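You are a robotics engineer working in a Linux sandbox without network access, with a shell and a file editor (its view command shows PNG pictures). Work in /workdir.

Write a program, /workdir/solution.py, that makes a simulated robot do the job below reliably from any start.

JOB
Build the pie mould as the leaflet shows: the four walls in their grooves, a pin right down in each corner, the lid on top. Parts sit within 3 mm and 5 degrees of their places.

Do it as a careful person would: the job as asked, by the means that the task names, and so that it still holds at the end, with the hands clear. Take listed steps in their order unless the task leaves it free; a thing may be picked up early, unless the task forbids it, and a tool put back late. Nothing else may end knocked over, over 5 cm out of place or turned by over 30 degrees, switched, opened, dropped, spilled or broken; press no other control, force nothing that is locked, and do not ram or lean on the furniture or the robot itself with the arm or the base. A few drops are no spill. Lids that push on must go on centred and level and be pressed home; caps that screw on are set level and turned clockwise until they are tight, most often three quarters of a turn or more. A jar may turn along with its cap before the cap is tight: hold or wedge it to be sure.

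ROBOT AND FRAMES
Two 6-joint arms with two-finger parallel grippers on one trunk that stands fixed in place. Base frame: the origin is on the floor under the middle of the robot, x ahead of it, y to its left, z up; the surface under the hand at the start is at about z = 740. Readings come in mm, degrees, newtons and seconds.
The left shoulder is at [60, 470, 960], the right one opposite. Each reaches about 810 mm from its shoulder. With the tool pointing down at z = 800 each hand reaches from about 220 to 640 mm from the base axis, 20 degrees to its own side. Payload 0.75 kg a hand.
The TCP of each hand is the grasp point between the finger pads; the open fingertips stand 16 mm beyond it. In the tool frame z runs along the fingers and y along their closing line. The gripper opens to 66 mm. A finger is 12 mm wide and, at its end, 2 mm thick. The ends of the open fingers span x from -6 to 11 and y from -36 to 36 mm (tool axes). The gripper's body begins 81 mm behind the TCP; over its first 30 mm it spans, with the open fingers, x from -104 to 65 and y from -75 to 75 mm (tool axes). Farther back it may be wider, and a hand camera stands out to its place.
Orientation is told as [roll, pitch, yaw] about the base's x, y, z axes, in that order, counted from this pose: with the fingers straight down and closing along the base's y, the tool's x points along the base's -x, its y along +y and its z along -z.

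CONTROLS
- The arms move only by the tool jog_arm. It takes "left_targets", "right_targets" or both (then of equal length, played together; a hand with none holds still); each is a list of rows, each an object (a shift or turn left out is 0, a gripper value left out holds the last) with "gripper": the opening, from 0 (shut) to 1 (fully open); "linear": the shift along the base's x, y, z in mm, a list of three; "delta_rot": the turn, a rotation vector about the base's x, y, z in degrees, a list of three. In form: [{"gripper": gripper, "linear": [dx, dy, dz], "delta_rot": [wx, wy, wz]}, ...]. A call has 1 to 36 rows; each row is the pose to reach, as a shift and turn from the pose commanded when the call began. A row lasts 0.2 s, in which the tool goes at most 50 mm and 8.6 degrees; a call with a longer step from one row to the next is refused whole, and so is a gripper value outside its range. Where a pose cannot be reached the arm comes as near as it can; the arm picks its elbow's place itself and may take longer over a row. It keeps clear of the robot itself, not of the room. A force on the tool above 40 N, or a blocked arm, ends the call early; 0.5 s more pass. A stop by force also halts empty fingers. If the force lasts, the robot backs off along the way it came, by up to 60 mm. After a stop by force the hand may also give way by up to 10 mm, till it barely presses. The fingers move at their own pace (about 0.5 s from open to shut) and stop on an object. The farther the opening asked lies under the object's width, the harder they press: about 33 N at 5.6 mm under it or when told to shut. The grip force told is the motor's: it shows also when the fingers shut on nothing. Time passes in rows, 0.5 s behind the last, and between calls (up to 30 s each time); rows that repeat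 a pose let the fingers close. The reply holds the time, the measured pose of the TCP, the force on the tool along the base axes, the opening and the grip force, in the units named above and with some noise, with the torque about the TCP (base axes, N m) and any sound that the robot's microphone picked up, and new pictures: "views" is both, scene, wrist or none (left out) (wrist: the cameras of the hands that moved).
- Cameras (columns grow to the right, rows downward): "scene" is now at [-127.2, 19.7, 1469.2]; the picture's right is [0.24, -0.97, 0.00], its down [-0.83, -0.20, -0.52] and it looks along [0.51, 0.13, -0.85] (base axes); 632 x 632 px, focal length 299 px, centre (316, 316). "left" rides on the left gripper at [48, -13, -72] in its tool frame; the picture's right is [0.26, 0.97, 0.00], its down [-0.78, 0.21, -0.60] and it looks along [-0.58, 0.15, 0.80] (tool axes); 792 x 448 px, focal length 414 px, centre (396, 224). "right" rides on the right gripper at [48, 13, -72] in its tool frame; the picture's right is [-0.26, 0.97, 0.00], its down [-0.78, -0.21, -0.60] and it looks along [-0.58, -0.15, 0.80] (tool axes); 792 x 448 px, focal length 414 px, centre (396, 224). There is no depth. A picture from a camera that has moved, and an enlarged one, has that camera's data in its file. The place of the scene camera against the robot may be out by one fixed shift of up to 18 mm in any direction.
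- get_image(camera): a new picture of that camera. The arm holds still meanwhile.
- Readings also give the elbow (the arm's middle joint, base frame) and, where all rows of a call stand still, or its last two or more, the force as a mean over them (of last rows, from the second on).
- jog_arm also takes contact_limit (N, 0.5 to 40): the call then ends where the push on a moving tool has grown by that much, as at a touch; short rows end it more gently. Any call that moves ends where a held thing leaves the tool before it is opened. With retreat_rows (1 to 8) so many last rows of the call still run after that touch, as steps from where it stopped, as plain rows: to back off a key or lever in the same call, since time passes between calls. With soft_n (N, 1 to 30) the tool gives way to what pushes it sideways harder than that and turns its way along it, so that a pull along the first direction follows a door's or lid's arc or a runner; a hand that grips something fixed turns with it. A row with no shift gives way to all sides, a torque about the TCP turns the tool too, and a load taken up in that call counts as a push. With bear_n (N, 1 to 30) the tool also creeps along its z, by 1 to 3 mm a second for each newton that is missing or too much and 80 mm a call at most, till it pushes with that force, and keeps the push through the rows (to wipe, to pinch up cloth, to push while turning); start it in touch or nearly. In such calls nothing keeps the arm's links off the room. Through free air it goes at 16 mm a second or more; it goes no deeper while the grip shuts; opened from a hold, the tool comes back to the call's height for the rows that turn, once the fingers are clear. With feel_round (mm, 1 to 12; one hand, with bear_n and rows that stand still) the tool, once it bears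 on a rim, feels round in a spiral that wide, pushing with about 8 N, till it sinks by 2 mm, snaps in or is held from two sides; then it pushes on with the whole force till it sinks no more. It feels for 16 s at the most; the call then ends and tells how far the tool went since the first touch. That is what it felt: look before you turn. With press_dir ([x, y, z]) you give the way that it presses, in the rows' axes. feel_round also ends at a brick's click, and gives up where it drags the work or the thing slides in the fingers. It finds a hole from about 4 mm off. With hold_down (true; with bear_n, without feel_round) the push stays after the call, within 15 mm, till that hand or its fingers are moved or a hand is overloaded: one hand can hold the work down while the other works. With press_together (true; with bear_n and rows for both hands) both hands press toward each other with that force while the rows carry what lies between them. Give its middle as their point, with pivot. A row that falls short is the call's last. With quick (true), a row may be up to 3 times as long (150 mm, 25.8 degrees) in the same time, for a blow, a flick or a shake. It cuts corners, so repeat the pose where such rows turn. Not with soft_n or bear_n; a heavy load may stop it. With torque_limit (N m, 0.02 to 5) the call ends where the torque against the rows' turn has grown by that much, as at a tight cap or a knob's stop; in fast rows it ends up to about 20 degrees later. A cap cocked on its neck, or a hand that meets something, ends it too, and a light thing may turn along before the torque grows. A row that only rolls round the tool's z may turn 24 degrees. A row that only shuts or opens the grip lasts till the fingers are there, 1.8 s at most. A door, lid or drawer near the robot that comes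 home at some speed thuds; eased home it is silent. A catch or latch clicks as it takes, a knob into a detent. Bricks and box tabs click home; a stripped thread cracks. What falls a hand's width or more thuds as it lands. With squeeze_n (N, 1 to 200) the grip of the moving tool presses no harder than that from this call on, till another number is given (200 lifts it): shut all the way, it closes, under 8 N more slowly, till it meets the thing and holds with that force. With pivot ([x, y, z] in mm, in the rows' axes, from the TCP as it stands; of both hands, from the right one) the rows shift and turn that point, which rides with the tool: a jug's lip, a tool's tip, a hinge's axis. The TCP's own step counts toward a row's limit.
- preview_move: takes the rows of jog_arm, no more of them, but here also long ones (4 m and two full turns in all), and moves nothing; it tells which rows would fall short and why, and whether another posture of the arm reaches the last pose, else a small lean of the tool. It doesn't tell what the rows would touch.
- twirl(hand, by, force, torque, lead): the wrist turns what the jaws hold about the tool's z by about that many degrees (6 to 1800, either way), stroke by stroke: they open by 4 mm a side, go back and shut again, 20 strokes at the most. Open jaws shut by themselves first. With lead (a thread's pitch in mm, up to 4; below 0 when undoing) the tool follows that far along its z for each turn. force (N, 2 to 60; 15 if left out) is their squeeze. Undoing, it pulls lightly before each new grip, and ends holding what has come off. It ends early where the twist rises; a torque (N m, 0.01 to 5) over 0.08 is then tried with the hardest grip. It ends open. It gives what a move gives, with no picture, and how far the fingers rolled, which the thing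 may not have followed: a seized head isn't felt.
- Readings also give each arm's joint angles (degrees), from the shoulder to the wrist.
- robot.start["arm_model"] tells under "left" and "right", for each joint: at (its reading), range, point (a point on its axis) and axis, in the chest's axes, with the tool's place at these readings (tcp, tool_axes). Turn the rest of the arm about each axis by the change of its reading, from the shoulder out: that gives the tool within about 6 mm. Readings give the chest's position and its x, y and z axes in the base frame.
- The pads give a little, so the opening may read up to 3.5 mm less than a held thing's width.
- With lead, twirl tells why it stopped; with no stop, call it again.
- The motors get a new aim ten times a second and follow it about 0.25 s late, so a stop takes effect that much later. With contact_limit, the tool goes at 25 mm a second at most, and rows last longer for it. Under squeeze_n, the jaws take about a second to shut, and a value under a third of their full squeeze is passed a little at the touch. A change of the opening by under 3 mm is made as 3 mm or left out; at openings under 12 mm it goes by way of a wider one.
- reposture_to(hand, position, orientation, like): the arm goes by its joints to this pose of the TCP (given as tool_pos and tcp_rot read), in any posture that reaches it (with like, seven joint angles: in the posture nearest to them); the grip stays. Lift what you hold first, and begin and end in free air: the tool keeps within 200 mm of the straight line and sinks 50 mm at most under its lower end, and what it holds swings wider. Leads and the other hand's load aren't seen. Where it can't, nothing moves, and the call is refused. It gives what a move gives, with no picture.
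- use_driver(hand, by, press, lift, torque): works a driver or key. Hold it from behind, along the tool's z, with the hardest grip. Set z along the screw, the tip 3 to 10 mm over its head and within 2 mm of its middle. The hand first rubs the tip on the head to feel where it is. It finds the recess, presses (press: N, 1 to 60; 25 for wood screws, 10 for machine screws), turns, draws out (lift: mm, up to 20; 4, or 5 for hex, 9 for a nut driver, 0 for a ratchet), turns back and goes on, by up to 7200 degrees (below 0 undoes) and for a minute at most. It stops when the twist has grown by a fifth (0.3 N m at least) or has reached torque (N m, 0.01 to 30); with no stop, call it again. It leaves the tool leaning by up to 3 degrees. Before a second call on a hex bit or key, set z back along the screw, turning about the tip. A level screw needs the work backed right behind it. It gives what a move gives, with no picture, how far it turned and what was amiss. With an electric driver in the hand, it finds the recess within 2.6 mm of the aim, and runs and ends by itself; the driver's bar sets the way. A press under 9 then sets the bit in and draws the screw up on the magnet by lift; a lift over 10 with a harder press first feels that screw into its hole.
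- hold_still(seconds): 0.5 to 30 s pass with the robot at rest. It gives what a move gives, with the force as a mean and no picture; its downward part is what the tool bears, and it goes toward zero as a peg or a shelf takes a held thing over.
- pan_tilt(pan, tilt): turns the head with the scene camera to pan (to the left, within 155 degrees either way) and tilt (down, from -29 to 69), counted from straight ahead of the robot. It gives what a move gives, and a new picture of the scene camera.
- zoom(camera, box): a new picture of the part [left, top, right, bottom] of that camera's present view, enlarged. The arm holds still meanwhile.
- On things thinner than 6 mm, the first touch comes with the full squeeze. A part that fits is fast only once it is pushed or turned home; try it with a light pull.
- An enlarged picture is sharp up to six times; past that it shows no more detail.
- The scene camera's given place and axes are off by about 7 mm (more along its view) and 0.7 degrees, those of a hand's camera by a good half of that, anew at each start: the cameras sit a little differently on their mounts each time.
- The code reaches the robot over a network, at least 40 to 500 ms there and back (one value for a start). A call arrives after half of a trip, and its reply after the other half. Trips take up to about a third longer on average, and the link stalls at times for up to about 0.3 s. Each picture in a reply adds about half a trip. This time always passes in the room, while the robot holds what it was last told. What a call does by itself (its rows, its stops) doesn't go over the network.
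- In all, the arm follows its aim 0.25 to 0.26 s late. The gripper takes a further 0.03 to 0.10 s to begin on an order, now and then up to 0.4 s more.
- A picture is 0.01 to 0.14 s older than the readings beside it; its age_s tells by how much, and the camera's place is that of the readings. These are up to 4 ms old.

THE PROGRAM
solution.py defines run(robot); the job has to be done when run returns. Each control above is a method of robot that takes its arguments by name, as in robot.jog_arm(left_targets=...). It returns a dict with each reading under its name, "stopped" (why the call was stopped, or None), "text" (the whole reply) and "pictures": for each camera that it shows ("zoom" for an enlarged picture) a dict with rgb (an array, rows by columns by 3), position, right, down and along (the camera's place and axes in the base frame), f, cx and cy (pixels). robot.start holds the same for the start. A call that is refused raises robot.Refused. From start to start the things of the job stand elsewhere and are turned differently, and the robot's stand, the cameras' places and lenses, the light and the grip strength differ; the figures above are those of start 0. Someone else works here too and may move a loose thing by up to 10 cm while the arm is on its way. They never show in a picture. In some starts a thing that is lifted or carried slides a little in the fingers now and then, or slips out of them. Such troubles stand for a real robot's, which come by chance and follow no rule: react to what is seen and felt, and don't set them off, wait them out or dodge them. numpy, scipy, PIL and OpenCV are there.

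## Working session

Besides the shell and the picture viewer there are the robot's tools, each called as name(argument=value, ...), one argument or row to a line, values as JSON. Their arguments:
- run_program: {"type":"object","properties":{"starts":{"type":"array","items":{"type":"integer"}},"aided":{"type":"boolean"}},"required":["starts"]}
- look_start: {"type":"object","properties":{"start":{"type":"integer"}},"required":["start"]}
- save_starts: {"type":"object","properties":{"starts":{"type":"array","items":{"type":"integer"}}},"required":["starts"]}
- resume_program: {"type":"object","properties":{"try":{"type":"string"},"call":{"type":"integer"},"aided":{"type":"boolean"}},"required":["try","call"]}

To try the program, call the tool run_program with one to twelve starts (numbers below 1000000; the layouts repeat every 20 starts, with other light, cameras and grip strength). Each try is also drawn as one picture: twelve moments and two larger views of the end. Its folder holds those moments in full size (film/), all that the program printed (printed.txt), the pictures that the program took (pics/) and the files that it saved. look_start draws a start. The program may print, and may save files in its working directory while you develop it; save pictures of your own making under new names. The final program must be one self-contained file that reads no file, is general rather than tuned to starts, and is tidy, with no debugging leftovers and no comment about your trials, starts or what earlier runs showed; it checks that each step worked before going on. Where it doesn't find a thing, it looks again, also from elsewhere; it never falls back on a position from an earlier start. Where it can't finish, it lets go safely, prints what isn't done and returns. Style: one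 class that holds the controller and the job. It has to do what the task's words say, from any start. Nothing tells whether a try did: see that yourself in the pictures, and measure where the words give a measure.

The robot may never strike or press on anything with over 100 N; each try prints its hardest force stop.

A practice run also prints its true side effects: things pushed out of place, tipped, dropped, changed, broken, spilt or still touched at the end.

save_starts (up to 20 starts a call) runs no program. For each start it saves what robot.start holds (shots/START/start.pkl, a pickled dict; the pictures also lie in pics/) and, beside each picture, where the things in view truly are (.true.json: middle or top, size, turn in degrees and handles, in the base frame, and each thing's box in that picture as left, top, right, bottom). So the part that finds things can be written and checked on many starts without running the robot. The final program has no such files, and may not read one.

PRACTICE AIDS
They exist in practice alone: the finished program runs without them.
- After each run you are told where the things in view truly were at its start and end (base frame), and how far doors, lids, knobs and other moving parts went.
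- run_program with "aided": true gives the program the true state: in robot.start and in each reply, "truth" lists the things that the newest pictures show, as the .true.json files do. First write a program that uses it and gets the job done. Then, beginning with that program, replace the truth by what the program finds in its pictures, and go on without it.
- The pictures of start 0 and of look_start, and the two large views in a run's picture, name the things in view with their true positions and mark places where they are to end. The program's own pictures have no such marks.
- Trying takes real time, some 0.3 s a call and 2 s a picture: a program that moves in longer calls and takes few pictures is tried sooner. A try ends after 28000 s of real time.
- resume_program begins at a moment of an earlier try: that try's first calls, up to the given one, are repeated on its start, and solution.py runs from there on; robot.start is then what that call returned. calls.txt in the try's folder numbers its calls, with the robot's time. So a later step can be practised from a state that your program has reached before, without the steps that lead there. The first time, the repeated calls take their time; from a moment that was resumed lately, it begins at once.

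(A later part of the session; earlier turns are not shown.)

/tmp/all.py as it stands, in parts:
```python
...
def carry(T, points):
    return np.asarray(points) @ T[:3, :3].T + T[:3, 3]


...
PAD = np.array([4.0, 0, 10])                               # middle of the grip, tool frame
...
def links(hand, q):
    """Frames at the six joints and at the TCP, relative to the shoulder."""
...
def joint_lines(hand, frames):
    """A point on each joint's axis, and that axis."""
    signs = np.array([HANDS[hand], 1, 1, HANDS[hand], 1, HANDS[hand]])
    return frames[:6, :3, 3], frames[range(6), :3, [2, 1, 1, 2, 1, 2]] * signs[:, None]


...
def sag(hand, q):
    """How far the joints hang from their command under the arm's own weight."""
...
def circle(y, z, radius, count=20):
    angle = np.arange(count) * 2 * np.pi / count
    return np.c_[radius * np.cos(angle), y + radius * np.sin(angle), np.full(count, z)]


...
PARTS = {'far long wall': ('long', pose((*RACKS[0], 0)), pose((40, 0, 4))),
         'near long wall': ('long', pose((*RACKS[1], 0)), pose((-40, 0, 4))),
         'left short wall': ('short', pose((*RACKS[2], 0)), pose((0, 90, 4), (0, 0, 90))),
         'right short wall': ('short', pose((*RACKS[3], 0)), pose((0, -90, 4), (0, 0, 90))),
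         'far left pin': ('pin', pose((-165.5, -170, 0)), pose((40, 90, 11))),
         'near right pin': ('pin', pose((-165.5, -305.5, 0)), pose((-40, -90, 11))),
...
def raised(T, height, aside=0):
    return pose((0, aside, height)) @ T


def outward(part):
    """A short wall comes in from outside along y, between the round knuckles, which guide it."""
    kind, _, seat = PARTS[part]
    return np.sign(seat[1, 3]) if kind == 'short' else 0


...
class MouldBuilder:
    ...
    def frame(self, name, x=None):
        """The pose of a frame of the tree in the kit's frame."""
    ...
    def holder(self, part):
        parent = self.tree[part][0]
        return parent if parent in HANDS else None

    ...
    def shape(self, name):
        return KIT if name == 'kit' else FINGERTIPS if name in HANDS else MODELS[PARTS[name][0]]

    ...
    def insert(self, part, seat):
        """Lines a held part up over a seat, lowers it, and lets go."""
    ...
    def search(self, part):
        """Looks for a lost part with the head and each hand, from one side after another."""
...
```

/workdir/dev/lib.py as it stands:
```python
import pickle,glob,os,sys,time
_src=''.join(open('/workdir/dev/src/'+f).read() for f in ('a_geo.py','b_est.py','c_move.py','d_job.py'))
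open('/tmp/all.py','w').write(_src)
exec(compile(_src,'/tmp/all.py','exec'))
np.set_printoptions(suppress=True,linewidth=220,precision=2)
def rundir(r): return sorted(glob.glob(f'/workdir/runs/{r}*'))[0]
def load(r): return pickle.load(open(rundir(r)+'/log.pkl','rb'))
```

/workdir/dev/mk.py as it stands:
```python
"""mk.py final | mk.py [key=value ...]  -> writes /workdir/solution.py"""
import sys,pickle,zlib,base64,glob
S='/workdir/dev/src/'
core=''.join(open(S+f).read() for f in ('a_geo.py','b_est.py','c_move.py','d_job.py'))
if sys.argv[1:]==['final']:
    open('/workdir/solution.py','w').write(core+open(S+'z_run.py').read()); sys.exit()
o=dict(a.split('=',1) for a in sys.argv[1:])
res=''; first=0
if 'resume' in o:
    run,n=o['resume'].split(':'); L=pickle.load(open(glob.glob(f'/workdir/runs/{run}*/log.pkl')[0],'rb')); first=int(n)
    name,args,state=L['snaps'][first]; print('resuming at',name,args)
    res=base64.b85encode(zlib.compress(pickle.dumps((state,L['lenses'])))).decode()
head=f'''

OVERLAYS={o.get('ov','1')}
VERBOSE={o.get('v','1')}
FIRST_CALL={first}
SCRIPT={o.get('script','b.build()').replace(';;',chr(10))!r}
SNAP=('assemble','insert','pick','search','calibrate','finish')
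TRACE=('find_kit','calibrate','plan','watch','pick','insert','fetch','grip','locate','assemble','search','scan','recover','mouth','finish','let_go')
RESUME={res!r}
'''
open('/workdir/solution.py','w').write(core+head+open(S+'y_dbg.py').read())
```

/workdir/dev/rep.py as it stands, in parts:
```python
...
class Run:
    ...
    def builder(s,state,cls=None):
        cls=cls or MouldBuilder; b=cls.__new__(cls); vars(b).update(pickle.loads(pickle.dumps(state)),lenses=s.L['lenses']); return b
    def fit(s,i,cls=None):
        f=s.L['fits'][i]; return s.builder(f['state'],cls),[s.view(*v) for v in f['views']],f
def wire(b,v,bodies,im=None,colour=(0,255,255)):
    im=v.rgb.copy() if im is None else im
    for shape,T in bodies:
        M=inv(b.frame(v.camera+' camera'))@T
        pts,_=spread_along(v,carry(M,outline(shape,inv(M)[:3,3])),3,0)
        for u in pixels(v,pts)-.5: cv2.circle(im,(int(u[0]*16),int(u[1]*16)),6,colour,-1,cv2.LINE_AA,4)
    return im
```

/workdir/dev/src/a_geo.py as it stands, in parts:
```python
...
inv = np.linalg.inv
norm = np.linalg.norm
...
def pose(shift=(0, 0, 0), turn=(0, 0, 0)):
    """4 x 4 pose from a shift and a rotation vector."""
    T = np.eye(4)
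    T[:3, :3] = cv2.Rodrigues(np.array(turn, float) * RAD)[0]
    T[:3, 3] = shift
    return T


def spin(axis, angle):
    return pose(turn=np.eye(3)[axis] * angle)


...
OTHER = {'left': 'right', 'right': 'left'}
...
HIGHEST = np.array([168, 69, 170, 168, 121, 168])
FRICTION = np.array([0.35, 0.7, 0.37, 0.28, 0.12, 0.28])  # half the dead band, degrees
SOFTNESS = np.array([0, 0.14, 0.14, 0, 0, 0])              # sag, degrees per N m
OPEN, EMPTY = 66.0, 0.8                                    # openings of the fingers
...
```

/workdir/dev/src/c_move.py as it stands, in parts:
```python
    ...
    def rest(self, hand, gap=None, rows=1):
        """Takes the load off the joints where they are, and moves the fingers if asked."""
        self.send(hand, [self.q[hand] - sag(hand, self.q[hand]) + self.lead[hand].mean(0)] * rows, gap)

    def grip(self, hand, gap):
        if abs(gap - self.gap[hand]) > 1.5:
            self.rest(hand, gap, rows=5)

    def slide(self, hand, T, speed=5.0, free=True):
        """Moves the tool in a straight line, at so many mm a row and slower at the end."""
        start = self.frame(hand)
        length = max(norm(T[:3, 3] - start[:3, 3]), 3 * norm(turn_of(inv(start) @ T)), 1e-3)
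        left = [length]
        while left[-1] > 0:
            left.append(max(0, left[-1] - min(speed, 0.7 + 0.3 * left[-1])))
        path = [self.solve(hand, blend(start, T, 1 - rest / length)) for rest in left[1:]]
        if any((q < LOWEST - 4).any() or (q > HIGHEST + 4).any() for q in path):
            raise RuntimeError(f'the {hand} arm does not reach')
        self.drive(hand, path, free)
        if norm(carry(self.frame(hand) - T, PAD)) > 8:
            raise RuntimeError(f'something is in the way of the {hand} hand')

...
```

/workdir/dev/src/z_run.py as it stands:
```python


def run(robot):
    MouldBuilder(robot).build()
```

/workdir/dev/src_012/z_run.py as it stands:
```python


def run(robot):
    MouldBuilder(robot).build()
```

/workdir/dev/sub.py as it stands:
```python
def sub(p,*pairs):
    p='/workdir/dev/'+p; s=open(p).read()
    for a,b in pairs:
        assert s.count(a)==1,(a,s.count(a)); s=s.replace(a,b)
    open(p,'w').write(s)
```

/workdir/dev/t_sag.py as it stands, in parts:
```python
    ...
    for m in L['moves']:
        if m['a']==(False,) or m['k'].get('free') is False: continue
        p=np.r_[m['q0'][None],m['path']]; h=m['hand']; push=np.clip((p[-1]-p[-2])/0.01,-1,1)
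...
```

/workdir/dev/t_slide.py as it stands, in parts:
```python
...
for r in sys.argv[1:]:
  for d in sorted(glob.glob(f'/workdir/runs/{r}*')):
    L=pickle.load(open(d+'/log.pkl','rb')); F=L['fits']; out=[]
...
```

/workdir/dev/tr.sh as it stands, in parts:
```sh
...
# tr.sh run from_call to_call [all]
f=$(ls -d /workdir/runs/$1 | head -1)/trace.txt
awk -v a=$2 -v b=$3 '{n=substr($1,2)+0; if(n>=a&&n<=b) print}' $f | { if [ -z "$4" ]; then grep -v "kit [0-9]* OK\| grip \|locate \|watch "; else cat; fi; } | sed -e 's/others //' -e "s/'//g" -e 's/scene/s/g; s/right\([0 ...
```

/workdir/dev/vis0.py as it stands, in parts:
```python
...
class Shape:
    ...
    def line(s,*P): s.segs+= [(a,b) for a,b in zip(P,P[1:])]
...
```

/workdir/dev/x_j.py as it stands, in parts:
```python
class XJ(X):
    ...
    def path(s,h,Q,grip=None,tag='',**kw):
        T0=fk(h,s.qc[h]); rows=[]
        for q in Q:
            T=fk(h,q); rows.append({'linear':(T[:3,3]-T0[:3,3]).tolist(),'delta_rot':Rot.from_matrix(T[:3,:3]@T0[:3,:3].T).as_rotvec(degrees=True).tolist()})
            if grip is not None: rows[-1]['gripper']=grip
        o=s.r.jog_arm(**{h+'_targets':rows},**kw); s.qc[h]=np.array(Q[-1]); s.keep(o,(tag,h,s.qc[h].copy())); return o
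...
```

```bash
cd /workdir; cat > dev/tv.py <<'E'
"""tv.py RUN_startS pattern before after : compact trace around matches"""
import sys,re,glob
r,pat,b,a=sys.argv[1],sys.argv[2],int(sys.argv[3]),int(sys.argv[4])
L=[l.rstrip() for l in open(glob.glob(f'/workdir/runs/{r}')[0]+'/trace.txt') if not re.search(r'kit \d+ OK| grip |locate |watch |fetch raised| plan ',l)]
def c(l):
    l=re.sub(r'others.*s at','at',l); l=re.sub(r"\['.*'\]",lambda m:''.join(x[0] for x in re.findall(r"'(\w+)'",m.group(0))),l); l=re.sub(r' sd \[.*?\]','',l)
    if len(sys.argv)<6: l=re.sub(r' dq .*','',l)
    return re.sub(r' +',' ',l).replace('[ ','[').replace('drive ','').replace('(True,)','T').replace('(False,)','F')[:170]
last=-1
for i,l in enumerate(L):
    if re.search(pat,l):
        print('--')
        for j in range(max(i-b,last+1),min(len(L),i+a+1)): print(c(L[j])); last=j
E
for s in 6 29 32 34; do echo == $s; python3 dev/tv.py 013_start$s "recover" 9 0 | grep -B9 "recover" | grep -v "^--" | awk '/short wall 1/{f=1} {print}' | head -32; done | cut -c1-150 | grep -v "gap 66\|insert\|pick\|raised" | head -90
```

```text
== 6
[59 169s] fit#36 sl near long wall 1 OK q 1.58 n 451 m 441 chi 0 at [-165. 235.2 0.4] turn [-0.1 0.1 0. ]
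[60 172s] gap 23.2
[61 175s] left rows 7 T at [-166.4 235.7 84.2] miss [-1.4 0.3 -1.2]
[62 178s] left rows 8 T at [-163.5 234.9 59.6] miss [1.4 -0.4 -0.8]
[63 180s] gap 2.3
[64 182s] left rows 8 F at [-163.9 234.4 89.4] miss [0.5 -0.7 -0.1]
[66 189s] recover
[69 194s] left rows 10 T at [-41.1 0.1 198.7] miss [0.2 -0.2 -2.4]
[69 194s] search near long wall
[70 199s] right rows 15 () at [-37.8 -214.7 221.5] miss [-1.7 -1.3 -3.7]
[71 205s] left rows 26 () at [-48.1 30.7 205.4] miss [-1.7 -0.2 -0.4]
[74 207s] scan near long wall
[74 207s] fit#39 sl near long wall 1 OK q 1.57 n 444 m 426 chi 9 at [-40.2 5.4 9.2] turn [3.2 0.1 0.3]
[74 207s] recover
[128 340s] left rows 2 T at [0.5 90. 84.5] miss [0.3 -0. 0.1]
[131 340s] fit#67 srl left short wall 1 OK q 1.43 n 456 m 378 chi 1 at [-1.1 90.8 22.2] turn [-0.1 0.1 -179.7]
[132 346s] left rows 8 F at [0.6 89.8 69.9] miss [0.3 -0.3 -0.4]
[133 348s] left rows 4 F at [0.8 89.7 66.9] miss [0.5 -0.4 2.5]
[135 351s] gap 14.0
[136 353s] left rows 5 T at [0.9 84.6 67.1] miss [0.6 1. 0.8]
[137 355s] left rows 3 T at [1.2 87. 66.9] miss [0.9 -0.6 0.5]
[138 358s] left rows 9 T at [0.7 87.6 101.3] miss [-0.6 0.5 -0.5]
[141 358s] fit#71 srl left short wall 1 OK q 1.45 n 434 m 368 chi 2 at [0.8 89.8 4. ] turn [-0. 8.7 179.6]
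[141 358s] recover
[183 452s] left rows 29 () at [-43.9 171.8 105.9] miss [0.9 -0.8 -0.3]
== 29
[118 327s] left rows 2 T at [-1.5 89.7 83.7] miss [-0.6 -0.2 0.4]
[121 327s] fit#69 srl left short wall 1 OK q 1.49 n 283 m 251 chi 0 at [-0.5 89.7 22. ] turn [-0.2 0.1 -0.1]
[122 333s] left rows 8 F at [-1.1 90. 69.4] miss [-0.2 0.1 -0. ]
[123 335s] left rows 4 F at [-0.1 90. 65.9] miss [0.7 0.1 2.4]
[125 338s] gap 14.0
[126 341s] left rows 6 T at [-1.2 83.7 66.8] miss [-0.4 0.2 1.4]
[127 343s] left rows 4 T at [-1.5 87.1 62.8] miss [-0.7 -0.4 -2.5]
[128 347s] left rows 9 T at [-1.4 86.9 99.3] miss [0.1 -0.2 1.4]
[131 347s] fit#73 srl left short wall 1 OK q 1.28 n 255 m 172 chi 2 at [0.9 89.4 4.1] turn [-5.7 -0. 0.3]
[131 347s] recover
[155 399s] left rows 5 T at [7.3 89.5 85.1] miss [-0.5 -0.5 1. ]
[158 399s] fit#85 srl left short wall 1 OK q 1.36 n 318 m 240 chi 1 at [0. 89.2 23.5] turn [-0.3 -0.3 -0.3]
[159 406s] left rows 9 F at [6.6 89.4 72.2] miss [-0.1 -0.5 2.9]
[160 408s] left rows 5 F at [6.5 89.8 65.9] miss [-0.2 -0.1 2.6]
[162 411s] gap 14.0
[163 414s] left rows 5 T at [6.7 83.3 63.4] miss [0. -0.1 -1.9]
[164 416s] left rows 4 T at [7.7 87.8 64.7] miss [1. 0.4 -0.6]
[165 419s] left rows 9 T at [7.2 87. 99.7] miss [-0.5 -0.8 -0.1]
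[168 419s] fit#89 srl left short wall 1 OK q 1.24 n 282 m 177 chi 5 at [0.9 91.4 2.9] turn [-4. 0.1 0.4]
[168 419s] recover
[406 1004s] gap 26.7
[407 1007s] right rows 8 F at [-69.9 -236.4 61.6] miss [-0.1 -1. -2.4]
[407 1007s] gap 65.9
[409 1018s] right rows 42 () at [-1.4 1.3 142.3] miss [-1.6 1.1 3.8]
[411 1018s] fit#207 r kit 9 BAD q 1.61 n 6 m 6 chi 0 others [] 0.2s
[412 1018s] fit#209 srl lid 1 OK q 1.41 n 688 m 552 chi 8 at [-2.3 0.9 107.6] turn [-0.1 0.2 0.1]
[413 1025s] right rows 7 T at [1.1 -0.2 116.2] miss [-0.6 -1.4 -8.7]
[413 1025s] recover
[416 1031s] right rows 8 F at [-1.1 -2.4 134.3] miss [-0.3 -0.7 0.8]
[416 1031s] fetch lid
== 32
[157 438s] right rows 5 T at [-15. -90.5 87.3] miss [0. -0.3 -0.2]
[160 438s] fit#84 srl right short wall 1 OK q 1.35 n 374 m 278 chi 4 at [0.5 -90.8 23.5] turn [-1. 0.9 180. ]
[161 444s] right rows 9 F at [-14.2 -89.8 72. ] miss [0. 0.5 -0.6]
[162 446s] right rows 4 F at [-13.2 -89.1 70.6] miss [0.9 1.3 3.9]
[164 449s] gap 14.0
[165 451s] right rows 4 T at [-15.1 -83.8 69.2] miss [-0.9 0. 0.5]
[166 453s] right rows 4 T at [-15.3 -87.9 65.5] miss [-1.1 -0. -3.2]
[167 457s] right rows 9 T at [-14.3 -87.3 100.7] miss [1.1 0.7 0.4]
[170 457s] fit#88 srl right short wall 1 OK q 1.44 n 428 m 354 chi 8 at [0.6 -84.8 4.8] turn [0.1 4.4 -179.5]
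[170 457s] recover
== 34
[166 443s] right rows 2 T at [-14.7 -89.7 86.9] miss [-0. 0.4 -0.4]
[169 443s] fit#88 srl right short wall 1 OK q 1.44 n 387 m 327 chi 1 at [0. -89.6 21.5] turn [0.1 0.4 179.9]
[170 448s] right rows 8 F at [-14.5 -90. 72.8] miss [0.1 0.1 -0.4]
[171 451s] right rows 4 F at [-14.4 -90.6 69.2] miss [0.2 -0.5 1.9]
[173 454s] gap 13.9
[174 456s] right rows 5 T at [-15.4 -83.8 69.5] miss [-0.8 -0.3 0.3]
[175 458s] right rows 3 T at [-14.3 -87.6 67.6] miss [0.3 -0. -1.6]
[176 461s] right rows 9 T at [-14.2 -88.2 100.4] miss [0.1 -0.5 -2.2]
[179 461s] fit#92 srl right short wall 1 OK q 1.37 n 418 m 319 chi 6 at [0.5 -89.5 4.3] turn [0.2 -9.1 179.8]
[179 461s] recover
```

```bash
cd /workdir; grep -n "insert left short\|insert right short" runs/013_start6/trace.txt runs/013_start34/trace.txt | head; python3 - <<'E'
import json
d=json.load(open('/workdir/shots/0/pics/000_scene.true.json'))
print(d if not isinstance(d,dict) else {k:(v[:2] if isinstance(v,list) else v) for k,v in d.items()})
E
```

```text
runs/013_start6/trace.txt:207:[118 316s]  insert left short wall
runs/013_start6/trace.txt:263:[156 400s]  insert left short wall
runs/013_start6/trace.txt:358:[213 516s]  insert right short wall
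runs/013_start34/trace.txt:174:[102 278s]  insert left short wall
runs/013_start34/trace.txt:253:[153 406s]  insert right short wall
runs/013_start34/trace.txt:310:[192 490s]  insert right short wall
{'time_s': 0.0, 'things': [{'name': 'long mould wall', 'centre': [245.0, 365.0, 788.0], 'size': [191.0, 11.0, 72.0], 'yaw': -90.0, 'tilt': 0, 'foot_top_z': [752.0, 824.0], 'box': [196, 291, 264, 321]}, {'name': 'short mould wall', 'centre': [365.0, 425.0, 788.0], 'size': [91.0, 11.0, 72.0], 'yaw': -90.0, 'tilt': 0, 'foot_top_z': [752.0, 824.0], 'box': [208, 256, 241, 278]}]}
```

```bash
cd /workdir/dev; cat > t_dbg.py <<'E'
from rep import *
R=Run('013_start6'); ims=[]
for i in (71,):
    b,views,f=R.fit(i)
    for v in views: ims.append(np.array(Image.fromarray(v.rgb).resize((792,int(792*v.rgb.shape[0]/v.rgb.shape[1]))))[:500])
Image.fromarray(np.vstack(ims[1:])).save('/tmp/m.png')
E
OMP_NUM_THREADS=1 python3 t_dbg.py
```

```text
(no output)
```

View /tmp/m.png

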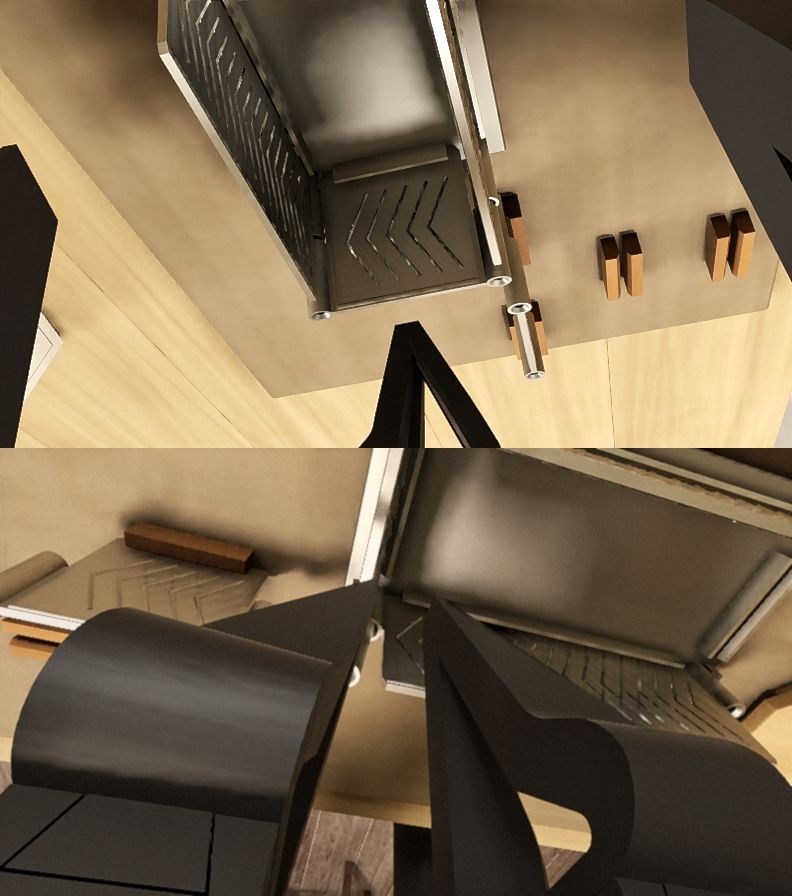

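```bash
cd /workdir; cat > /tmp/scr.txt <<'E'
part='left short wall'
def show(tag):
    b.robot.get_image(camera='right')
    T=b.robot.truth['things'] if isinstance(b.robot.truth,dict) else b.robot.truth
    print(tag, b.robot.n, carry(b.frame('left'),PAD), [(t['centre'],t['tilt'],t['foot_top_z']) for t in T if 'wall' in t['name'] and t['centre'][1]<260])
send=b.send
def send2(hand,aims,gap=None):
    send(hand,aims,gap)
    if b.robot.n>=131: show(f'gap {gap}')
b.send=send2
b.insert(part,PARTS[part][2])
b.robot.hold_still(seconds=5); show('later')
E
python3 dev/mk.py ov=0 resume=013_start6:118 "script=$(cat /tmp/scr.txt)"
```

```text
resuming at insert ['left short wall']
```

resume_program(
  try="013_start6",
  call=118,
  aided=true,
)

```text
start 6: the program ran to its end; ended at 371 s after 34 calls; force stops 0; side effects: none; picture: runs/014_start6/film.png
truly, at the start (base frame, mm): long mould wall middle [345.0, 365.0, 788.0], turned -90.0 degrees; short mould wall middle [465.0, 425.0, 788.0], turned -90.0 degrees; long mould wall middle [405.0, 365.0, 788.0], turned -90.0 degrees; short mould wall middle [465.0, 303.0, 788.0], turned -90.0 degrees; corner pin middle [344.0, -40.0, 792.0], turned -90.0 degrees; corner pin middle [344.0, -85.0, 792.0], turned -90.0 degrees; corner pin middle [344.0, -131.0, 792.0], turned -90.0 degrees; corner pin middle [344.0, -175.0, 792.0], turned -90.0 degrees; wooden mould lid middle [440.0, -105.0, 773.0], turned -90.0 degrees; mould board middle [480.0, 130.0, 761.0], turned -90.0 degrees; mould base middle [510.0, 130.0, 759.0], turned -90.0 degrees
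truly, at the end (base frame, mm): long mould wall middle [470.0, 129.0, 792.0], turned 90.0 degrees; short mould wall middle [511.0, 220.0, 792.0], turned -180.0 degrees; long mould wall middle [550.0, 130.0, 792.0], turned 90.0 degrees; short mould wall middle [465.0, 303.0, 788.0], turned -90.0 degrees; corner pin middle [344.0, -40.0, 792.0], turned -90.0 degrees; corner pin middle [344.0, -86.0, 792.0], turned -90.0 degrees; corner pin middle [344.0, -131.0, 792.0], turned -90.0 degrees; wooden mould lid middle [440.0, -105.0, 773.0], turned -90.0 degrees; mould base middle [510.0, 130.0, 759.0], turned -90.0 degrees; mould board middle [480.0, 130.0, 761.0], turned -90.0 degrees; leaflet middle [808.0, 126.0, 873.0], turned -99.0 degrees
gap None 133 [ 0.3 90.2 83.4] [([470.0, 129.0, 792.0], 0, [756.0, 828.0]), ([509.0, 220.0, 809.0], 1, [773.0, 845.0]), ([550.0, 130.0, 792.0], 0, [756.0, 828.0])]
gap None 138 [ 0.3 90.  70.6] [([470.0, 129.0, 792.0], 0, [756.0, 828.0]), ([511.0, 219.0, 796.0], 0, [760.0, 832.0]), ([550.0, 130.0, 792.0], 0, [756.0, 828.0])]
gap None 140 [ 0.7 90.  66.7] [([470.0, 129.0, 792.0], 0, [756.0, 828.0]), ([511.0, 219.0, 792.0], 0, [756.0, 828.0]), ([550.0, 130.0, 792.0], 0, [756.0, 828.0])]
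gap None 142 [ 0.6 90.1 66.8] [([470.0, 129.0, 792.0], 0, [756.0, 828.0]), ([511.0, 220.0, 792.0], 0, [756.0, 828.0]), ([550.0, 130.0, 792.0], 0, [756.0, 828.0])]
gap 14.0 144 [ 1.5 90.  67.1] [([470.0, 129.0, 792.0], 0, [756.0, 828.0]), ([511.0, 220.0, 792.0], 0, [756.0, 828.0]), ([550.0, 130.0, 792.0], 0, [756.0, 828.0])]
gap None 146 [-0.2 84.  67.6] [([470.0, 129.0, 792.0], 0, [756.0, 828.0]), ([511.0, 219.0, 792.0], 1, [756.0, 828.0]), ([550.0, 130.0, 792.0], 0, [756.0, 828.0])]
gap None 148 [ 1.9 86.  67. ] [([470.0, 129.0, 792.0], 0, [756.0, 828.0]), ([511.0, 220.0, 792.0], 0, [756.0, 828.0]), ([550.0, 130.0, 792.0], 0, [756.0, 828.0])]
gap None 150 [  2.2  85.9 103.7] [([470.0, 129.0, 792.0], 0, [756.0, 828.0]), ([511.0, 220.0, 792.0], 0, [756.0, 828.0]), ([550.0, 130.0, 792.0], 0, [756.0, 828.0])]
later 152 [  2.2  85.9 103.7] [([470.0, 129.0, 792.0], 0, [756.0, 828.0]), ([511.0, 220.0, 792.0], 0, [756.0, 828.0]), ([550.0, 130.0, 792.0], 0, [756.0, 828.0])]
cpu 8.025836646
```

```bash
cd /workdir/dev; cat > t_fr.py <<'E'
from lib import *
import matplotlib; matplotlib.use('Agg'); import matplotlib.pyplot as plt
runs=[('013_start22','right'),('013_start29','right'),('013_start30','right'),('013_start37','left')]
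fig,ax=plt.subplots(len(runs),3,figsize=(16,11))
for r,(run,hand) in enumerate(runs):
    M=[m for m in load(run)['moves'] if m['hand']==hand]
    for c,j in enumerate((1,2,4)):
        a=ax[r,c]
        for i,m in enumerate(M):
            p=m['path']; last=p[-2] if len(p)>1 else m['q0']; push=np.clip((p[-1]-last)/0.01,-1,1)[j]
            lead=m['lead'][:,j]; aimoff=lead.mean()+push*(lead[1]-lead[0])/2
            o=aimoff-(m['q'][j]-p[-1][j])
            moved=abs(m['q'][j]-m['q0'][j])
            a.plot(i,o,('^' if push>0 else 'v') if moved>.05 else 'x',color=('r' if push>0 else 'b'),mfc='none' if not m['held'] else None,ms=4+2*min(moved,2))
        a.plot([m['lead'][0,j] for m in M],'b',lw=.5); a.plot([m['lead'][1,j] for m in M],'r',lw=.5); a.set_title(f'{run} {hand} j{j}'); a.grid()
plt.tight_layout(); plt.savefig('/tmp/m.png',dpi=80)
E
python3 t_fr.py
```

```text
Traceback (most recent call last):
  File "/workdir/dev/t_fr.py", line 2, in <module>
    import matplotlib; matplotlib.use('Agg'); import matplotlib.pyplot as plt
    ^^^^^^^^^^^^^^^^^
ModuleNotFoundError: No module named 'matplotlib'
```

```bash
cd /workdir/dev; cat > t_fr.py <<'E'
from lib import *
runs=[a.split(':') for a in sys.argv[1:]]
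W,H=520,260
im=np.full((H*len(runs),W*3,3),255,np.uint8)
for r,(run,hand) in enumerate(runs):
    M=[m for m in load(run)['moves'] if m['hand']==hand]
    for c,j in enumerate((1,2,4)):
        P=lambda i,o:(int(c*W+10+i*(W-20)/len(M)),int(r*H+H/2-np.clip(o,-2,2)*H/4.2))
        for o in (-1.5,-1,-.5,0,.5,1,1.5): cv2.line(im,P(0,o),P(len(M),o),(120,)*3 if o==0 else (220,)*3)
        for i,m in enumerate(M):
            p=m['path']; last=p[-2] if len(p)>1 else m['q0']; push=np.clip((p[-1]-last)/0.01,-1,1)[j]
            lead=m['lead'][:,j]; aimoff=lead.mean()+push*(lead[1]-lead[0])/2
            o=aimoff-(m['q'][j]-p[-1][j]); moved=abs(m['q'][j]-m['q0'][j])
            col=(0,0,255) if push>0.9 else (255,0,0) if push<-.9 else (0,160,0)
            if moved>.05: cv2.circle(im,P(i,o),2+int(min(moved,2)*1.5),col,-1 if m['held'] else 1)
            else: cv2.drawMarker(im,P(i,o),col,1,6)
            if i: 
                for k,cc in ((0,(255,0,0)),(1,(0,0,255))): cv2.line(im,P(i-1,M[i-1]['lead'][k,j]),P(i,lead[k]),cc)
        cv2.putText(im,f'{run} {hand} j{j}',(c*W+10,r*H+14),0,.5,(0,0,0))
cv2.imwrite('/tmp/m.png',im)
E
python3 t_fr.py 013_start22:right 013_start29:right 013_start30:right 013_start37:left
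```

```text
(no output)
```

View /tmp/m.png

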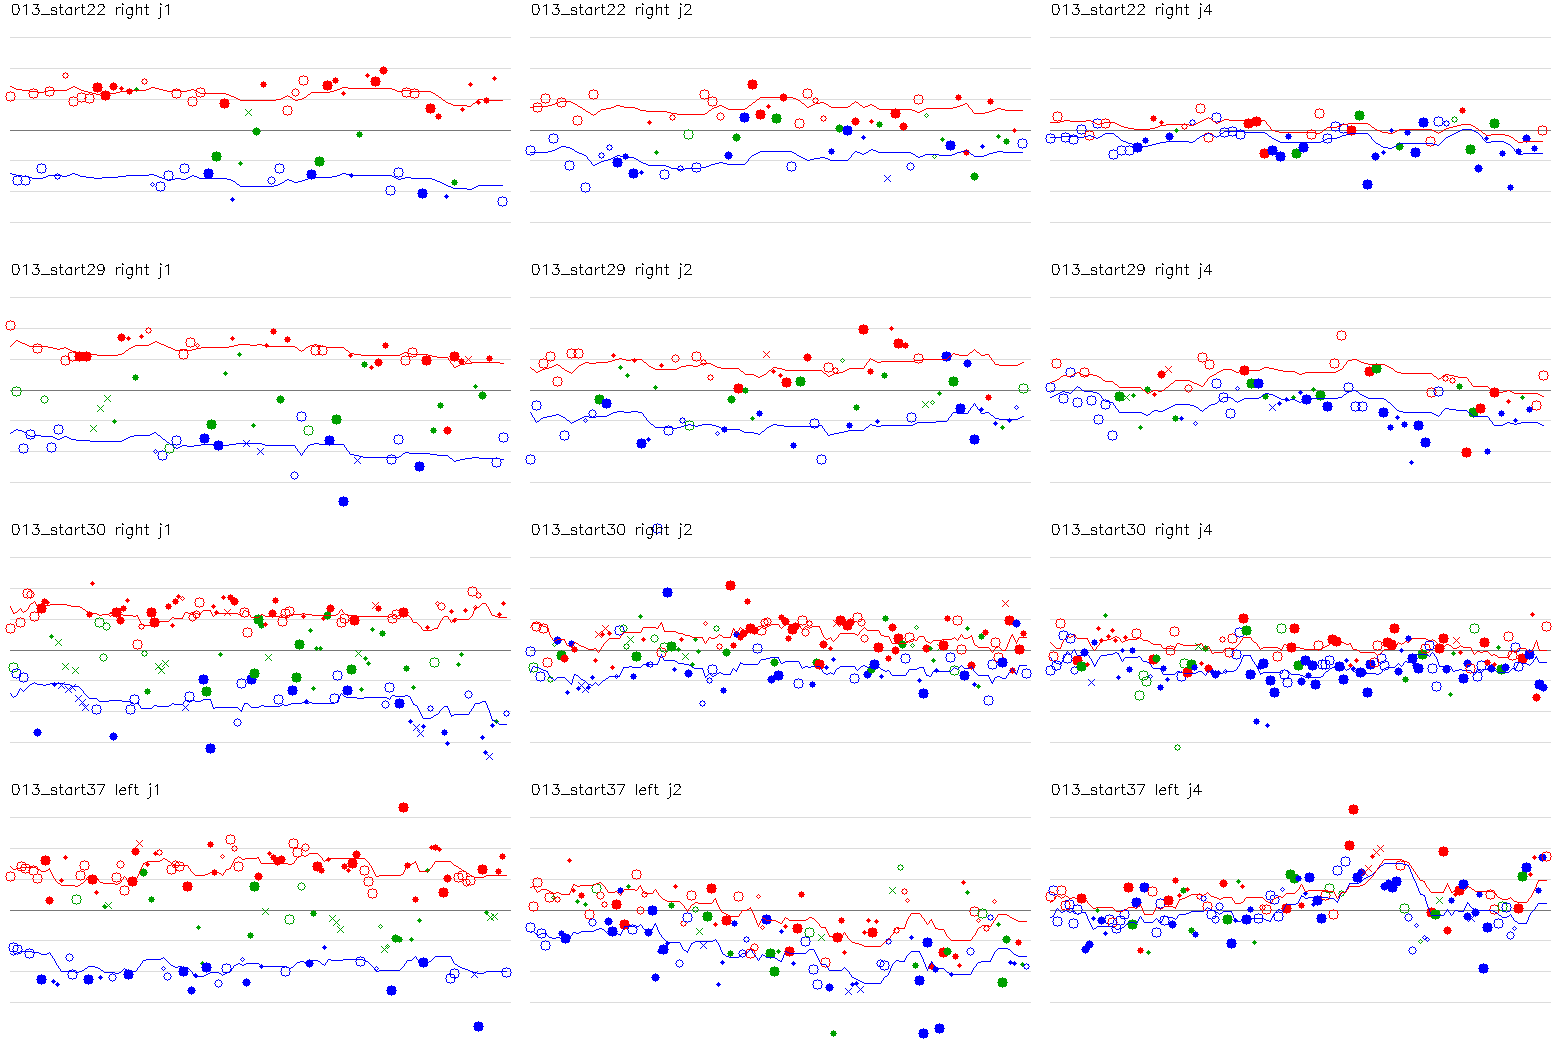

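```bash
cd /workdir/dev; cat > t_dbg.py <<'E'
from lib import *
rows=[]
for d in sorted(glob.glob('/workdir/runs/013_*')):
    L=pickle.load(open(d+'/log.pkl','rb'))
    for m in L['moves']:
        h=m['hand']; p=m['path']; A=links(h,m['q'])[-1]; B=links(h,p[-1])[-1]
        free=(m['a'] or (True,))[0]
        e=carry(A,PAD)-carry(B,PAD); mv=carry(B,PAD)-carry(links(h,m['q0'])[-1],PAD)
        rows.append((d[-2:],m['n'],h[0],free,len(p),bool(m['held']),e,mv,m['q']-p[-1],p[-1]))
F=[r for r in rows if r[3]]
E=np.array([r[6] for r in F]); el=np.array([r[9][2] for r in F]); n=np.array([r[4] for r in F]); held=np.array([r[5] for r in F])
for lo,hi in ((0,35),(35,45),(45,55),(55,70),(70,180)):
    for hd in (0,1):
        k=(el>=lo)&(el<hi)&(held==hd); print(lo,hi,hd,k.sum(),'mean z',E[k,2].mean().round(2),'sd',E[k].std(0),'p95',np.percentile(np.abs(E[k]),95,axis=0))
for r in sorted(F,key=lambda r:-abs(r[6][2]))[:16]: print(r[:6],'e',r[6].round(1),'mv',r[7].round(0),'dq',r[8][[1,2,4]],'q',r[9][[1,2,3,4]].round(0))
E
python3 t_dbg.py
```

```text
0 35 0 13 mean z -0.4 sd [0.65 0.84 4.42] p95 [1.14 1.49 8.14]
0 35 1 12 mean z -2.05 sd [0.56 0.89 4.78] p95 [1.89 1.52 9.55]
35 45 0 122 mean z -0.01 sd [0.92 0.75 2.24] p95 [1.91 1.47 4.67]
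35 45 1 227 mean z -1.15 sd [0.74 0.91 2.74] p95 [1.67 1.64 5.98]
45 55 0 117 mean z 0.04 sd [0.9  0.97 2.28] p95 [1.76 2.02 4.63]
45 55 1 145 mean z -0.45 sd [0.82 0.92 2.06] p95 [1.85 1.82 4.37]
55 70 0 106 mean z -0.63 sd [0.8  0.93 1.35] p95 [1.54 1.69 2.74]
55 70 1 75 mean z -0.61 sd [0.87 0.83 1.35] p95 [1.66 1.5  3.09]
70 180 0 442 mean z -0.09 sd [0.99 0.81 1.26] p95 [1.9  1.65 2.5 ]
70 180 1 77 mean z -0.64 sd [0.82 0.94 1.1 ] p95 [1.97 1.72 2.38]
('29', 417, 'r', True, 2, True) e [ -0.5  -0.5 -10.4] mv [3. 4. 5.] dq [ 1.18 -0.81  0.57] q [62. 28.  4. 43.]
('32', 323, 'r', True, 25, True) e [-0.6  0.7  9.1] mv [208. 171.  33.] dq [-0.93  0.2   0.01] q [49. 42. 15. 68.]
('25', 330, 'r', True, 51, True) e [ 0.4 -2.9 -9.1] mv [ 67. 231.  83.] dq [0.63 0.27 0.07] q [51. 41.  6. 66.]
('37', 5, 'r', True, 16, False) e [ 0.6  0.2 -9. ] mv [245.  -2. -68.] dq [ 1.1  -0.48  0.25] q [46. 34. 12. 84.]
('29', 413, 'r', True, 7, True) e [-0.6 -1.4 -8.8] mv [  2.  -1. -17.] dq [0.57 0.2  0.01] q [63. 30.  4. 41.]
('34', 73, 'l', True, 31, True) e [ 0.2 -0.4  8.6] mv [ 126. -230.    5.] dq [-0.74 -0.15  0.42] q [58. 37. 18. 75.]
('t6', 215, 'l', True, 36, True) e [ 1.1 -0.   8.5] mv [  32. -273.    5.] dq [-0.87  0.17  0.06] q [ 57.  39. -17.  73.]
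('37', 298, 'l', True, 2, True) e [-1.   0.1 -8.5] mv [ 0. -1.  2.] dq [0.61 0.03 0.07] q [ 61.  31. -32.  49.]
('22', 331, 'r', True, 3, True) e [-2.3 -1.6 -7.8] mv [2. 0. 4.] dq [ 0.18  0.78 -0.07] q [57. 43. 37. 48.]
('25', 41, 'l', True, 5, True) e [-0.2  0.8 -7.7] mv [ 1.  1. -5.] dq [ 0.81 -0.18 -0.07] q [52. 48. 16. 68.]
('30', 137, 'r', True, 15, False) e [-0.3  1.5  7.6] mv [-22. 319. -74.] dq [ 0.46 -2.2   1.43] q [66. 23. 22. 65.]
('34', 373, 'r', True, 4, True) e [-2.2 -1.7 -7.5] mv [1. 1. 5.] dq [0.42 0.21 0.45] q [58. 40. 35. 49.]
('29', 457, 'l', True, 3, True) e [-1.3  1.3 -7.1] mv [1. 0. 4.] dq [ 0.32  0.54 -0.13] q [ 56.  44. -31.  44.]
('29', 378, 'r', True, 63, True) e [ 0.2  0.7 -7. ] mv [207. 170.  48.] dq [ 0.91 -0.62  0.23] q [54. 37. 11. 49.]
('32', 44, 'l', True, 2, True) e [-1.6  1.  -6.9] mv [1. 1. 0.] dq [ 0.32  0.49 -0.27] q [63. 37. 30. 53.]
('31', 230, 'r', True, 3, True) e [0.2 1.2 6.9] mv [1. 1. 3.] dq [-0.11 -1.1   0.88] q [45. 47. -3. 81.]
```

```bash
cd /workdir/dev; cat > t_sag2.py <<'E'
from lib import *
rows=[]
for d in sorted(glob.glob('/workdir/runs/01[23]_*')):
    L=pickle.load(open(d+'/log.pkl','rb'))
    for m in L['moves']:
        h=m['hand']; p=m['path']
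        if not (m['a'] or (True,))[0]: continue
        last=p[-2] if len(p)>1 else m['q0']; push=np.clip((p[-1]-last)/0.01,-1,1); lead=m['lead']
        aim=p[-1]-sag(h,p[-1])+lead.mean(0)+push*(lead[1]-lead[0])/2
        fr=links(h,m['q']); pts,ax=joint_lines(h,fr)
        tq=lambda at:(np.cross(at-pts,(0,0,-1))*ax).sum(1)/1000
        kind=PARTS[m['held'][0]][0] if m['held'] else None
        rows.append(dict(run=d[-11:]+h,off=m['q']-aim,push=push,moved=np.abs(m['q']-m['q0']),el=tq(pts[2]),wr=tq(pts[3]),tool=tq(fr[6,:3,3]),toolx=tq(pts[3]+100*fr[6,:3,0]),kind=kind,sag=sag(h,m['q']),miss=m['q']-p[-1],q=m['q']))
runs=sorted({r['run'] for r in rows})
for j in range(6):
    R=[r for r in rows if abs(r['push'][j])>.99 and r['moved'][j]>.3]
    y=np.array([r['off'][j] for r in R])
    X=np.array([[1,-r['push'][j],r['el'][j]*(j<2),r['wr'][j]*(j<3),r['tool'][j]-r['wr'][j],r['toolx'][j]-r['wr'][j]]+[r['tool'][j]*(r['kind']==k) for k in ('long','short','pin','lid')] for r in R])
    w=np.ones(len(y))
    for _ in range(5):
        c=np.linalg.lstsq(X*w[:,None],y*w,rcond=1e-6)[0]; res=y-X@c; w=1/np.sqrt(1+(res/.4)**2)
    idx=np.array([runs.index(r['run']) for r in R]); r2=res.copy(); fs=[];ms=[]
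    for k in range(len(runs)):
        s=idx==k
        if s.sum()>10:
            cc=np.linalg.lstsq(X[s][:,:2],res[s],rcond=None)[0]; r2[s]=res[s]-X[s][:,:2]@cc; fs.append(cc[1]); ms.append(cc[0])
    mad=lambda v:1.48*np.median(np.abs(v))
    print(j,len(y),c,'res',mad(res).round(2),'per-run',mad(r2).round(2),'now',mad(np.array([r['miss'][j] for r in R])).round(2),'sd f',np.std(fs).round(2),'sd m',np.std(ms).round(2))
E
OMP_NUM_THREADS=1 python3 t_sag2.py
```

```text
0 721 [-0.    0.31  0.    0.    0.    0.    0.    0.    0.    0.  ] res 0.09 per-run 0.07 now 0.09 sd f 0.04 sd m 0.03
1 1586 [ 0.22  0.73  2.41  0.96  0.37 -0.17  0.16  0.03  0.03  0.49] res 0.19 per-run 0.18 now 0.2 sd f 0.05 sd m 0.06
2 1638 [-0.14  0.33 -0.    2.42  0.67 -0.06 -0.28  0.19  0.06  0.05] res 0.25 per-run 0.25 now 0.27 sd f 0.11 sd m 0.13
3 1294 [-0.02  0.21  0.   -0.    2.26 -0.07  1.78  0.05 -0.11  1.4 ] res 0.17 per-run 0.17 now 0.24 sd f 0.06 sd m 0.06
4 1739 [ 0.01  0.11  0.   -0.    1.58 -0.18  3.02 -0.07 -0.44  1.6 ] res 0.23 per-run 0.23 now 0.24 sd f 0.07 sd m 0.08
5 1442 [ 0.02  0.26  0.    0.   -0.    0.91  0.   -0.   -0.   -0.  ] res 0.21 per-run 0.2 now 0.21 sd f 0.06 sd m 0.06
```

```bash
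cd /workdir; python3 - <<'E'
import sys; sys.path.insert(0,'/workdir/dev')
from sub import sub
sub('src/a_geo.py',("[0.35, 0.7, 0.37, 0.28, 0.12, 0.28]","[0.31, 0.73, 0.33, 0.21, 0.11, 0.26]"),("np.array([0, 0.14, 0.14, 0, 0, 0])              #","np.array([0, 0.14, 0.14, 0.55, 0.4, 0])         #"))
sub('src/c_move.py',("""        if norm(carry(self.frame(hand) - T, PAD)) > 8:
""","""        if T[2, 3] < start[2, 3] - 3 and self.frame(hand)[2, 3] > T[2, 3] + 9:
"""))
E
cat > /tmp/scr.txt <<'E'
part='right short wall'; hand=b.holder(part); seat=PARTS[part][2]; out=np.array([0,outward(part),0])
def tilt():
    b.robot.get_image(camera=OTHER[hand])
    T=b.robot.truth['things'] if isinstance(b.robot.truth,dict) else b.robot.truth
    W=[t for t in T if t['name']=='short mould wall' and t['foot_top_z'][0]>753]
    return [t['tilt'] for t in sorted(W,key=lambda t:t['centre'][1])]
G=inv(b.frame(part))@b.frame(hand)
b.insert(part,seat); print('first',tilt())
down=min((seat@spin(2,a)@G for a in (0,180)),key=lambda T:norm(T-b.frame(hand)))
for trial in range(32):
    b.grip(hand,26); b.slide(hand,down,7); b.grip(hand,0); b.slide(hand,raised(down,3),3,free=False); b.slide(hand,raised(down,-2),3,free=False); b.rest(hand)
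    k='ABCD'[trial%4]; ys=[]
    if k=='D':
        b.rest(hand,6.5,rows=8); ys.append(b.gap[hand]); ys.append(round(carry(b.frame(hand),PAD)[1],1))
    b.grip(hand,14)
    for nudge in {'A':(),'B':(5,3),'C':(6.3,4.6,3),'D':()}[k]:
        b.slide(hand,pose(-nudge*out)@down,1.5); ys.append(round(carry(b.frame(hand),PAD)[1],1))
    t0=tilt()
    b.slide(hand,raised(b.frame(hand),35),6)
    print(k,*ys,t0,tilt())
E
python3 dev/mk.py ov=0 resume=013_start34:153 "script=$(cat /tmp/scr.txt)"
```

```text
resuming at insert ['right short wall']
```

resume_program(
  try="013_start34",
  call=153,
  aided=true,
)

```text
start 34: the program ran to its end; ended at 1137 s after 388 calls; force stops 0; side effects: none; picture: runs/015_start34/film.png
truly, at the start (base frame, mm): long mould wall middle [395.0, 265.0, 788.0], turned -90.0 degrees; short mould wall middle [515.0, 325.0, 788.0], turned -90.0 degrees; long mould wall middle [455.0, 265.0, 788.0], turned -90.0 degrees; short mould wall middle [515.0, 203.0, 788.0], turned -90.0 degrees; corner pin middle [394.0, -140.0, 792.0], turned -90.0 degrees; corner pin middle [394.0, -185.0, 792.0], turned -90.0 degrees; corner pin middle [394.0, -231.0, 792.0], turned -90.0 degrees; corner pin middle [394.0, -275.0, 792.0], turned -90.0 degrees; wooden mould lid middle [490.0, -205.0, 773.0], turned -90.0 degrees; mould board middle [530.0, 30.0, 761.0], turned -90.0 degrees; mould base middle [560.0, 30.0, 759.0], turned -90.0 degrees
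truly, at the end (base frame, mm): long mould wall middle [521.0, 31.0, 792.0], turned -90.0 degrees; short mould wall middle [560.0, 123.0, 792.0], turned 0.0 degrees; long mould wall middle [601.0, 31.0, 792.0], turned -89.0 degrees; short mould wall middle [563.0, -60.0, 792.0], turned 180.0 degrees; corner pin middle [394.0, -141.0, 792.0], turned -90.0 degrees; corner pin middle [394.0, -186.0, 792.0], turned -90.0 degrees; corner pin middle [394.0, -231.0, 792.0], turned -90.0 degrees; corner pin middle [394.0, -276.0, 792.0], turned -90.0 degrees; wooden mould lid middle [490.0, -205.0, 773.0], turned -90.0 degrees; mould base middle [561.0, 30.0, 759.0], turned -90.0 degrees; mould board middle [530.0, 30.0, 761.0], turned -90.0 degrees; leaflet middle [869.0, 7.0, 873.0], turned -100.0 degrees
first [6, 0]
A [5, 0] [6, 0]
B -84.8 -86.1 [0, 0] [0, 0]
C -83.9 -85.0 -85.8 [0, 0] [0, 0]
D 6.1 -89.9 [0, 3] [0, 3]
A [4, 4] [6, 4]
B -83.6 -87.2 [1, 5] [1, 5]
C -82.8 -84.0 -86.4 [2, 6] [6, 6]
D 6.1 -89.7 [5, 6] [6, 6]
A [5, 6] [6, 6]
B -84.2 -87.0 [0, 6] [0, 6]
C -85.3 -85.0 -87.2 [0, 6] [0, 6]
D 6.1 -89.0 [4, 6] [6, 6]
A [5, 6] [6, 6]
B -84.7 -86.4 [0, 6] [0, 6]
C -83.5 -87.2 -85.4 [0, 6] [0, 6]
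D 6.1 -90.2 [0, 6] [0, 6]
A [5, 6] [6, 6]
B -83.3 -87.5 [0, 6] [0, 6]
C -83.1 -85.0 -87.0 [0, 6] [0, 6]
D 6.1 -90.4 [1, 6] [1, 6]
A [0, 6] [0, 6]
B -85.4 -87.3 [0, 6] [0, 6]
C -83.6 -85.1 -86.5 [0, 6] [0, 6]
D 6.1 -90.0 [0, 6] [0, 6]
A [0, 6] [0, 6]
B -84.5 -87.7 [0, 6] [0, 6]
C -83.9 -85.3 -86.2 [2, 6] [2, 6]
D 6.1 -89.2 [0, 6] [0, 6]
A [0, 6] [0, 6]
B -85.5 -87.5 [0, 6] [0, 6]
C -85.7 -85.6 -87.8 [0, 6] [0, 6]
D 6.1 -89.0 [0, 6] [0, 6]
cpu 10.078302714
```

```bash
cd /workdir; python3 dev/tv.py 013_start30 "fit.* lid 1" 2 0 | tail -42 | grep -v "^--" | cut -c1-130; cd dev; cat > t_dbg.py <<'E'
from rep import *
ims=[]
for run,i,p in (('013_start3',67,'left short wall'),('013_start6',173,'far right pin')):
    R=Run(run); b,views,f=R.fit(i); b=R.builder(R.L['end'])
    b2,_,_=R.fit(i); b2.fit(views,[p]); print(b2.frame(p))
    ims.append(np.hstack([wire(b2,v,[(b2.shape(p),b2.frame(p))])[:448] if v.camera!='scene' else v.rgb[92:540] for v in views]))
Image.fromarray(np.vstack(ims)).save('/tmp/m.png')
E
OMP_NUM_THREADS=1 python3 t_dbg.py
```

```text
[322 698s] right rows 22 () at [-1.2 0.2 136.9] miss [-1.3 0.1 -1.8]
[325 698s] fit#172 srl lid 1 OK q 1.71 n 829 m 916 chi 3 at [-1.2 0.5 103.1] turn [0. 0.1 0.2]
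[329 709s] right rows 3 T at [0.1 -1.1 121.1] miss [0.5 -0.5 -3.6]
[330 710s] right rows 3 T at [-1.1 -0.7 121.5] miss [-0.7 -0.1 -3.2]
[333 710s] fit#176 srl lid 1 OK q 1.77 n 837 m 974 chi 9 at [-0.7 -0. 85.6] turn [-1.5 -0. -1.2]
[337 721s] gap 38.6
[338 724s] right rows 9 T at [0.6 -1. 142.5] miss [0.4 -0.8 2.7]
[341 724s] fit#180 srl lid 1 OK q 1.73 n 876 m 985 chi 2 at [1.9 1.5 68.6] turn [0. 0.2 -0. ]
[345 733s] gap 66.1
[347 744s] right rows 45 () at [3.6 0.7 147.9] miss [1.9 -0.7 1.6]
[350 744s] fit#184 srl lid 1 OK q 1.68 n 880 m 949 chi 3 at [2. 1.4 68.5] turn [0.1 -0.1 -0.2]
[355 759s] gap 65.8
[356 761s] right rows 3 () at [-1.1 -0.3 134.3] miss [-0.4 0.1 -4.8]
[359 761s] fit#188 srl lid 1 OK q 1.59 n 812 m 796 chi 9 at [-0.8 -0. 100.3] turn [0. 0.2 -0. ]
[361 768s] right rows 2 T at [-2.1 -0.7 123.4] miss [-1.7 -0.4 -1.7]
[362 769s] right rows 3 T at [-0.7 -0.8 123.4] miss [-0.3 -0.6 -1.7]
[365 769s] fit#192 srl lid 1 OK q 1.59 n 817 m 803 chi 5 at [-0.3 -0.5 89.5] turn [-0.1 0. -0.1]
[369 780s] gap 38.9
[370 783s] right rows 9 T at [2.5 2.3 139.5] miss [0.2 -0.4 1.3]
[373 783s] fit#196 srl lid 1 OK q 1.67 n 872 m 931 chi 4 at [1.6 2.2 68.6] turn [-0. -0. 0.2]
[376 789s] gap 66.1
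[377 792s] right rows 6 () at [2.1 3. 152.5] miss [0.7 0.9 5.9]
[380 792s] fit#200 srl lid 1 OK q 1.69 n 882 m 960 chi 3 at [1.4 2.3 68.7] turn [0. -0. 0.2]
[385 806s] gap 65.8
[386 808s] right rows 3 () at [0.5 -0.1 134.8] miss [1.3 0.4 -4.4]
[389 808s] fit#204 srl lid 1 OK q 1.60 n 829 m 828 chi 4 at [1.1 0. 100.3] turn [-0.4 0.2 0.1]
[391 815s] right rows 4 T at [-0.8 -0.8 121.6] miss [-0.2 -0.4 -3.8]
[392 817s] right rows 3 T at [-1. -0.3 128.2] miss [-0.3 0.1 2.7]
[395 817s] fit#208 srl lid 1 OK q 1.61 n 835 m 841 chi 2 at [-0.6 -0. 94.1] turn [-0.1 0.1 0.1]
[399 828s] gap 38.9
[400 831s] right rows 9 T at [-0.8 -1.1 139.5] miss [0.6 0.8 1.3]
[403 831s] fit#212 srl lid 1 OK q 1.67 n 883 m 940 chi 3 at [0. -0.7 68.5] turn [-0.1 -0. 0. ]
[[ -0.02   0.69   0.72 -14.63]
 [ -0.19   0.71  -0.68 144.95]
 [ -0.98  -0.15   0.11   7.59]
 [  0.     0.     0.     1.  ]]
[[  -0.01    1.     -0.05 -110.04]
 [  -0.08   -0.05   -1.   -187.87]
 [  -1.     -0.      0.08    0.43]
 [   0.      0.      0.      1.  ]]
```

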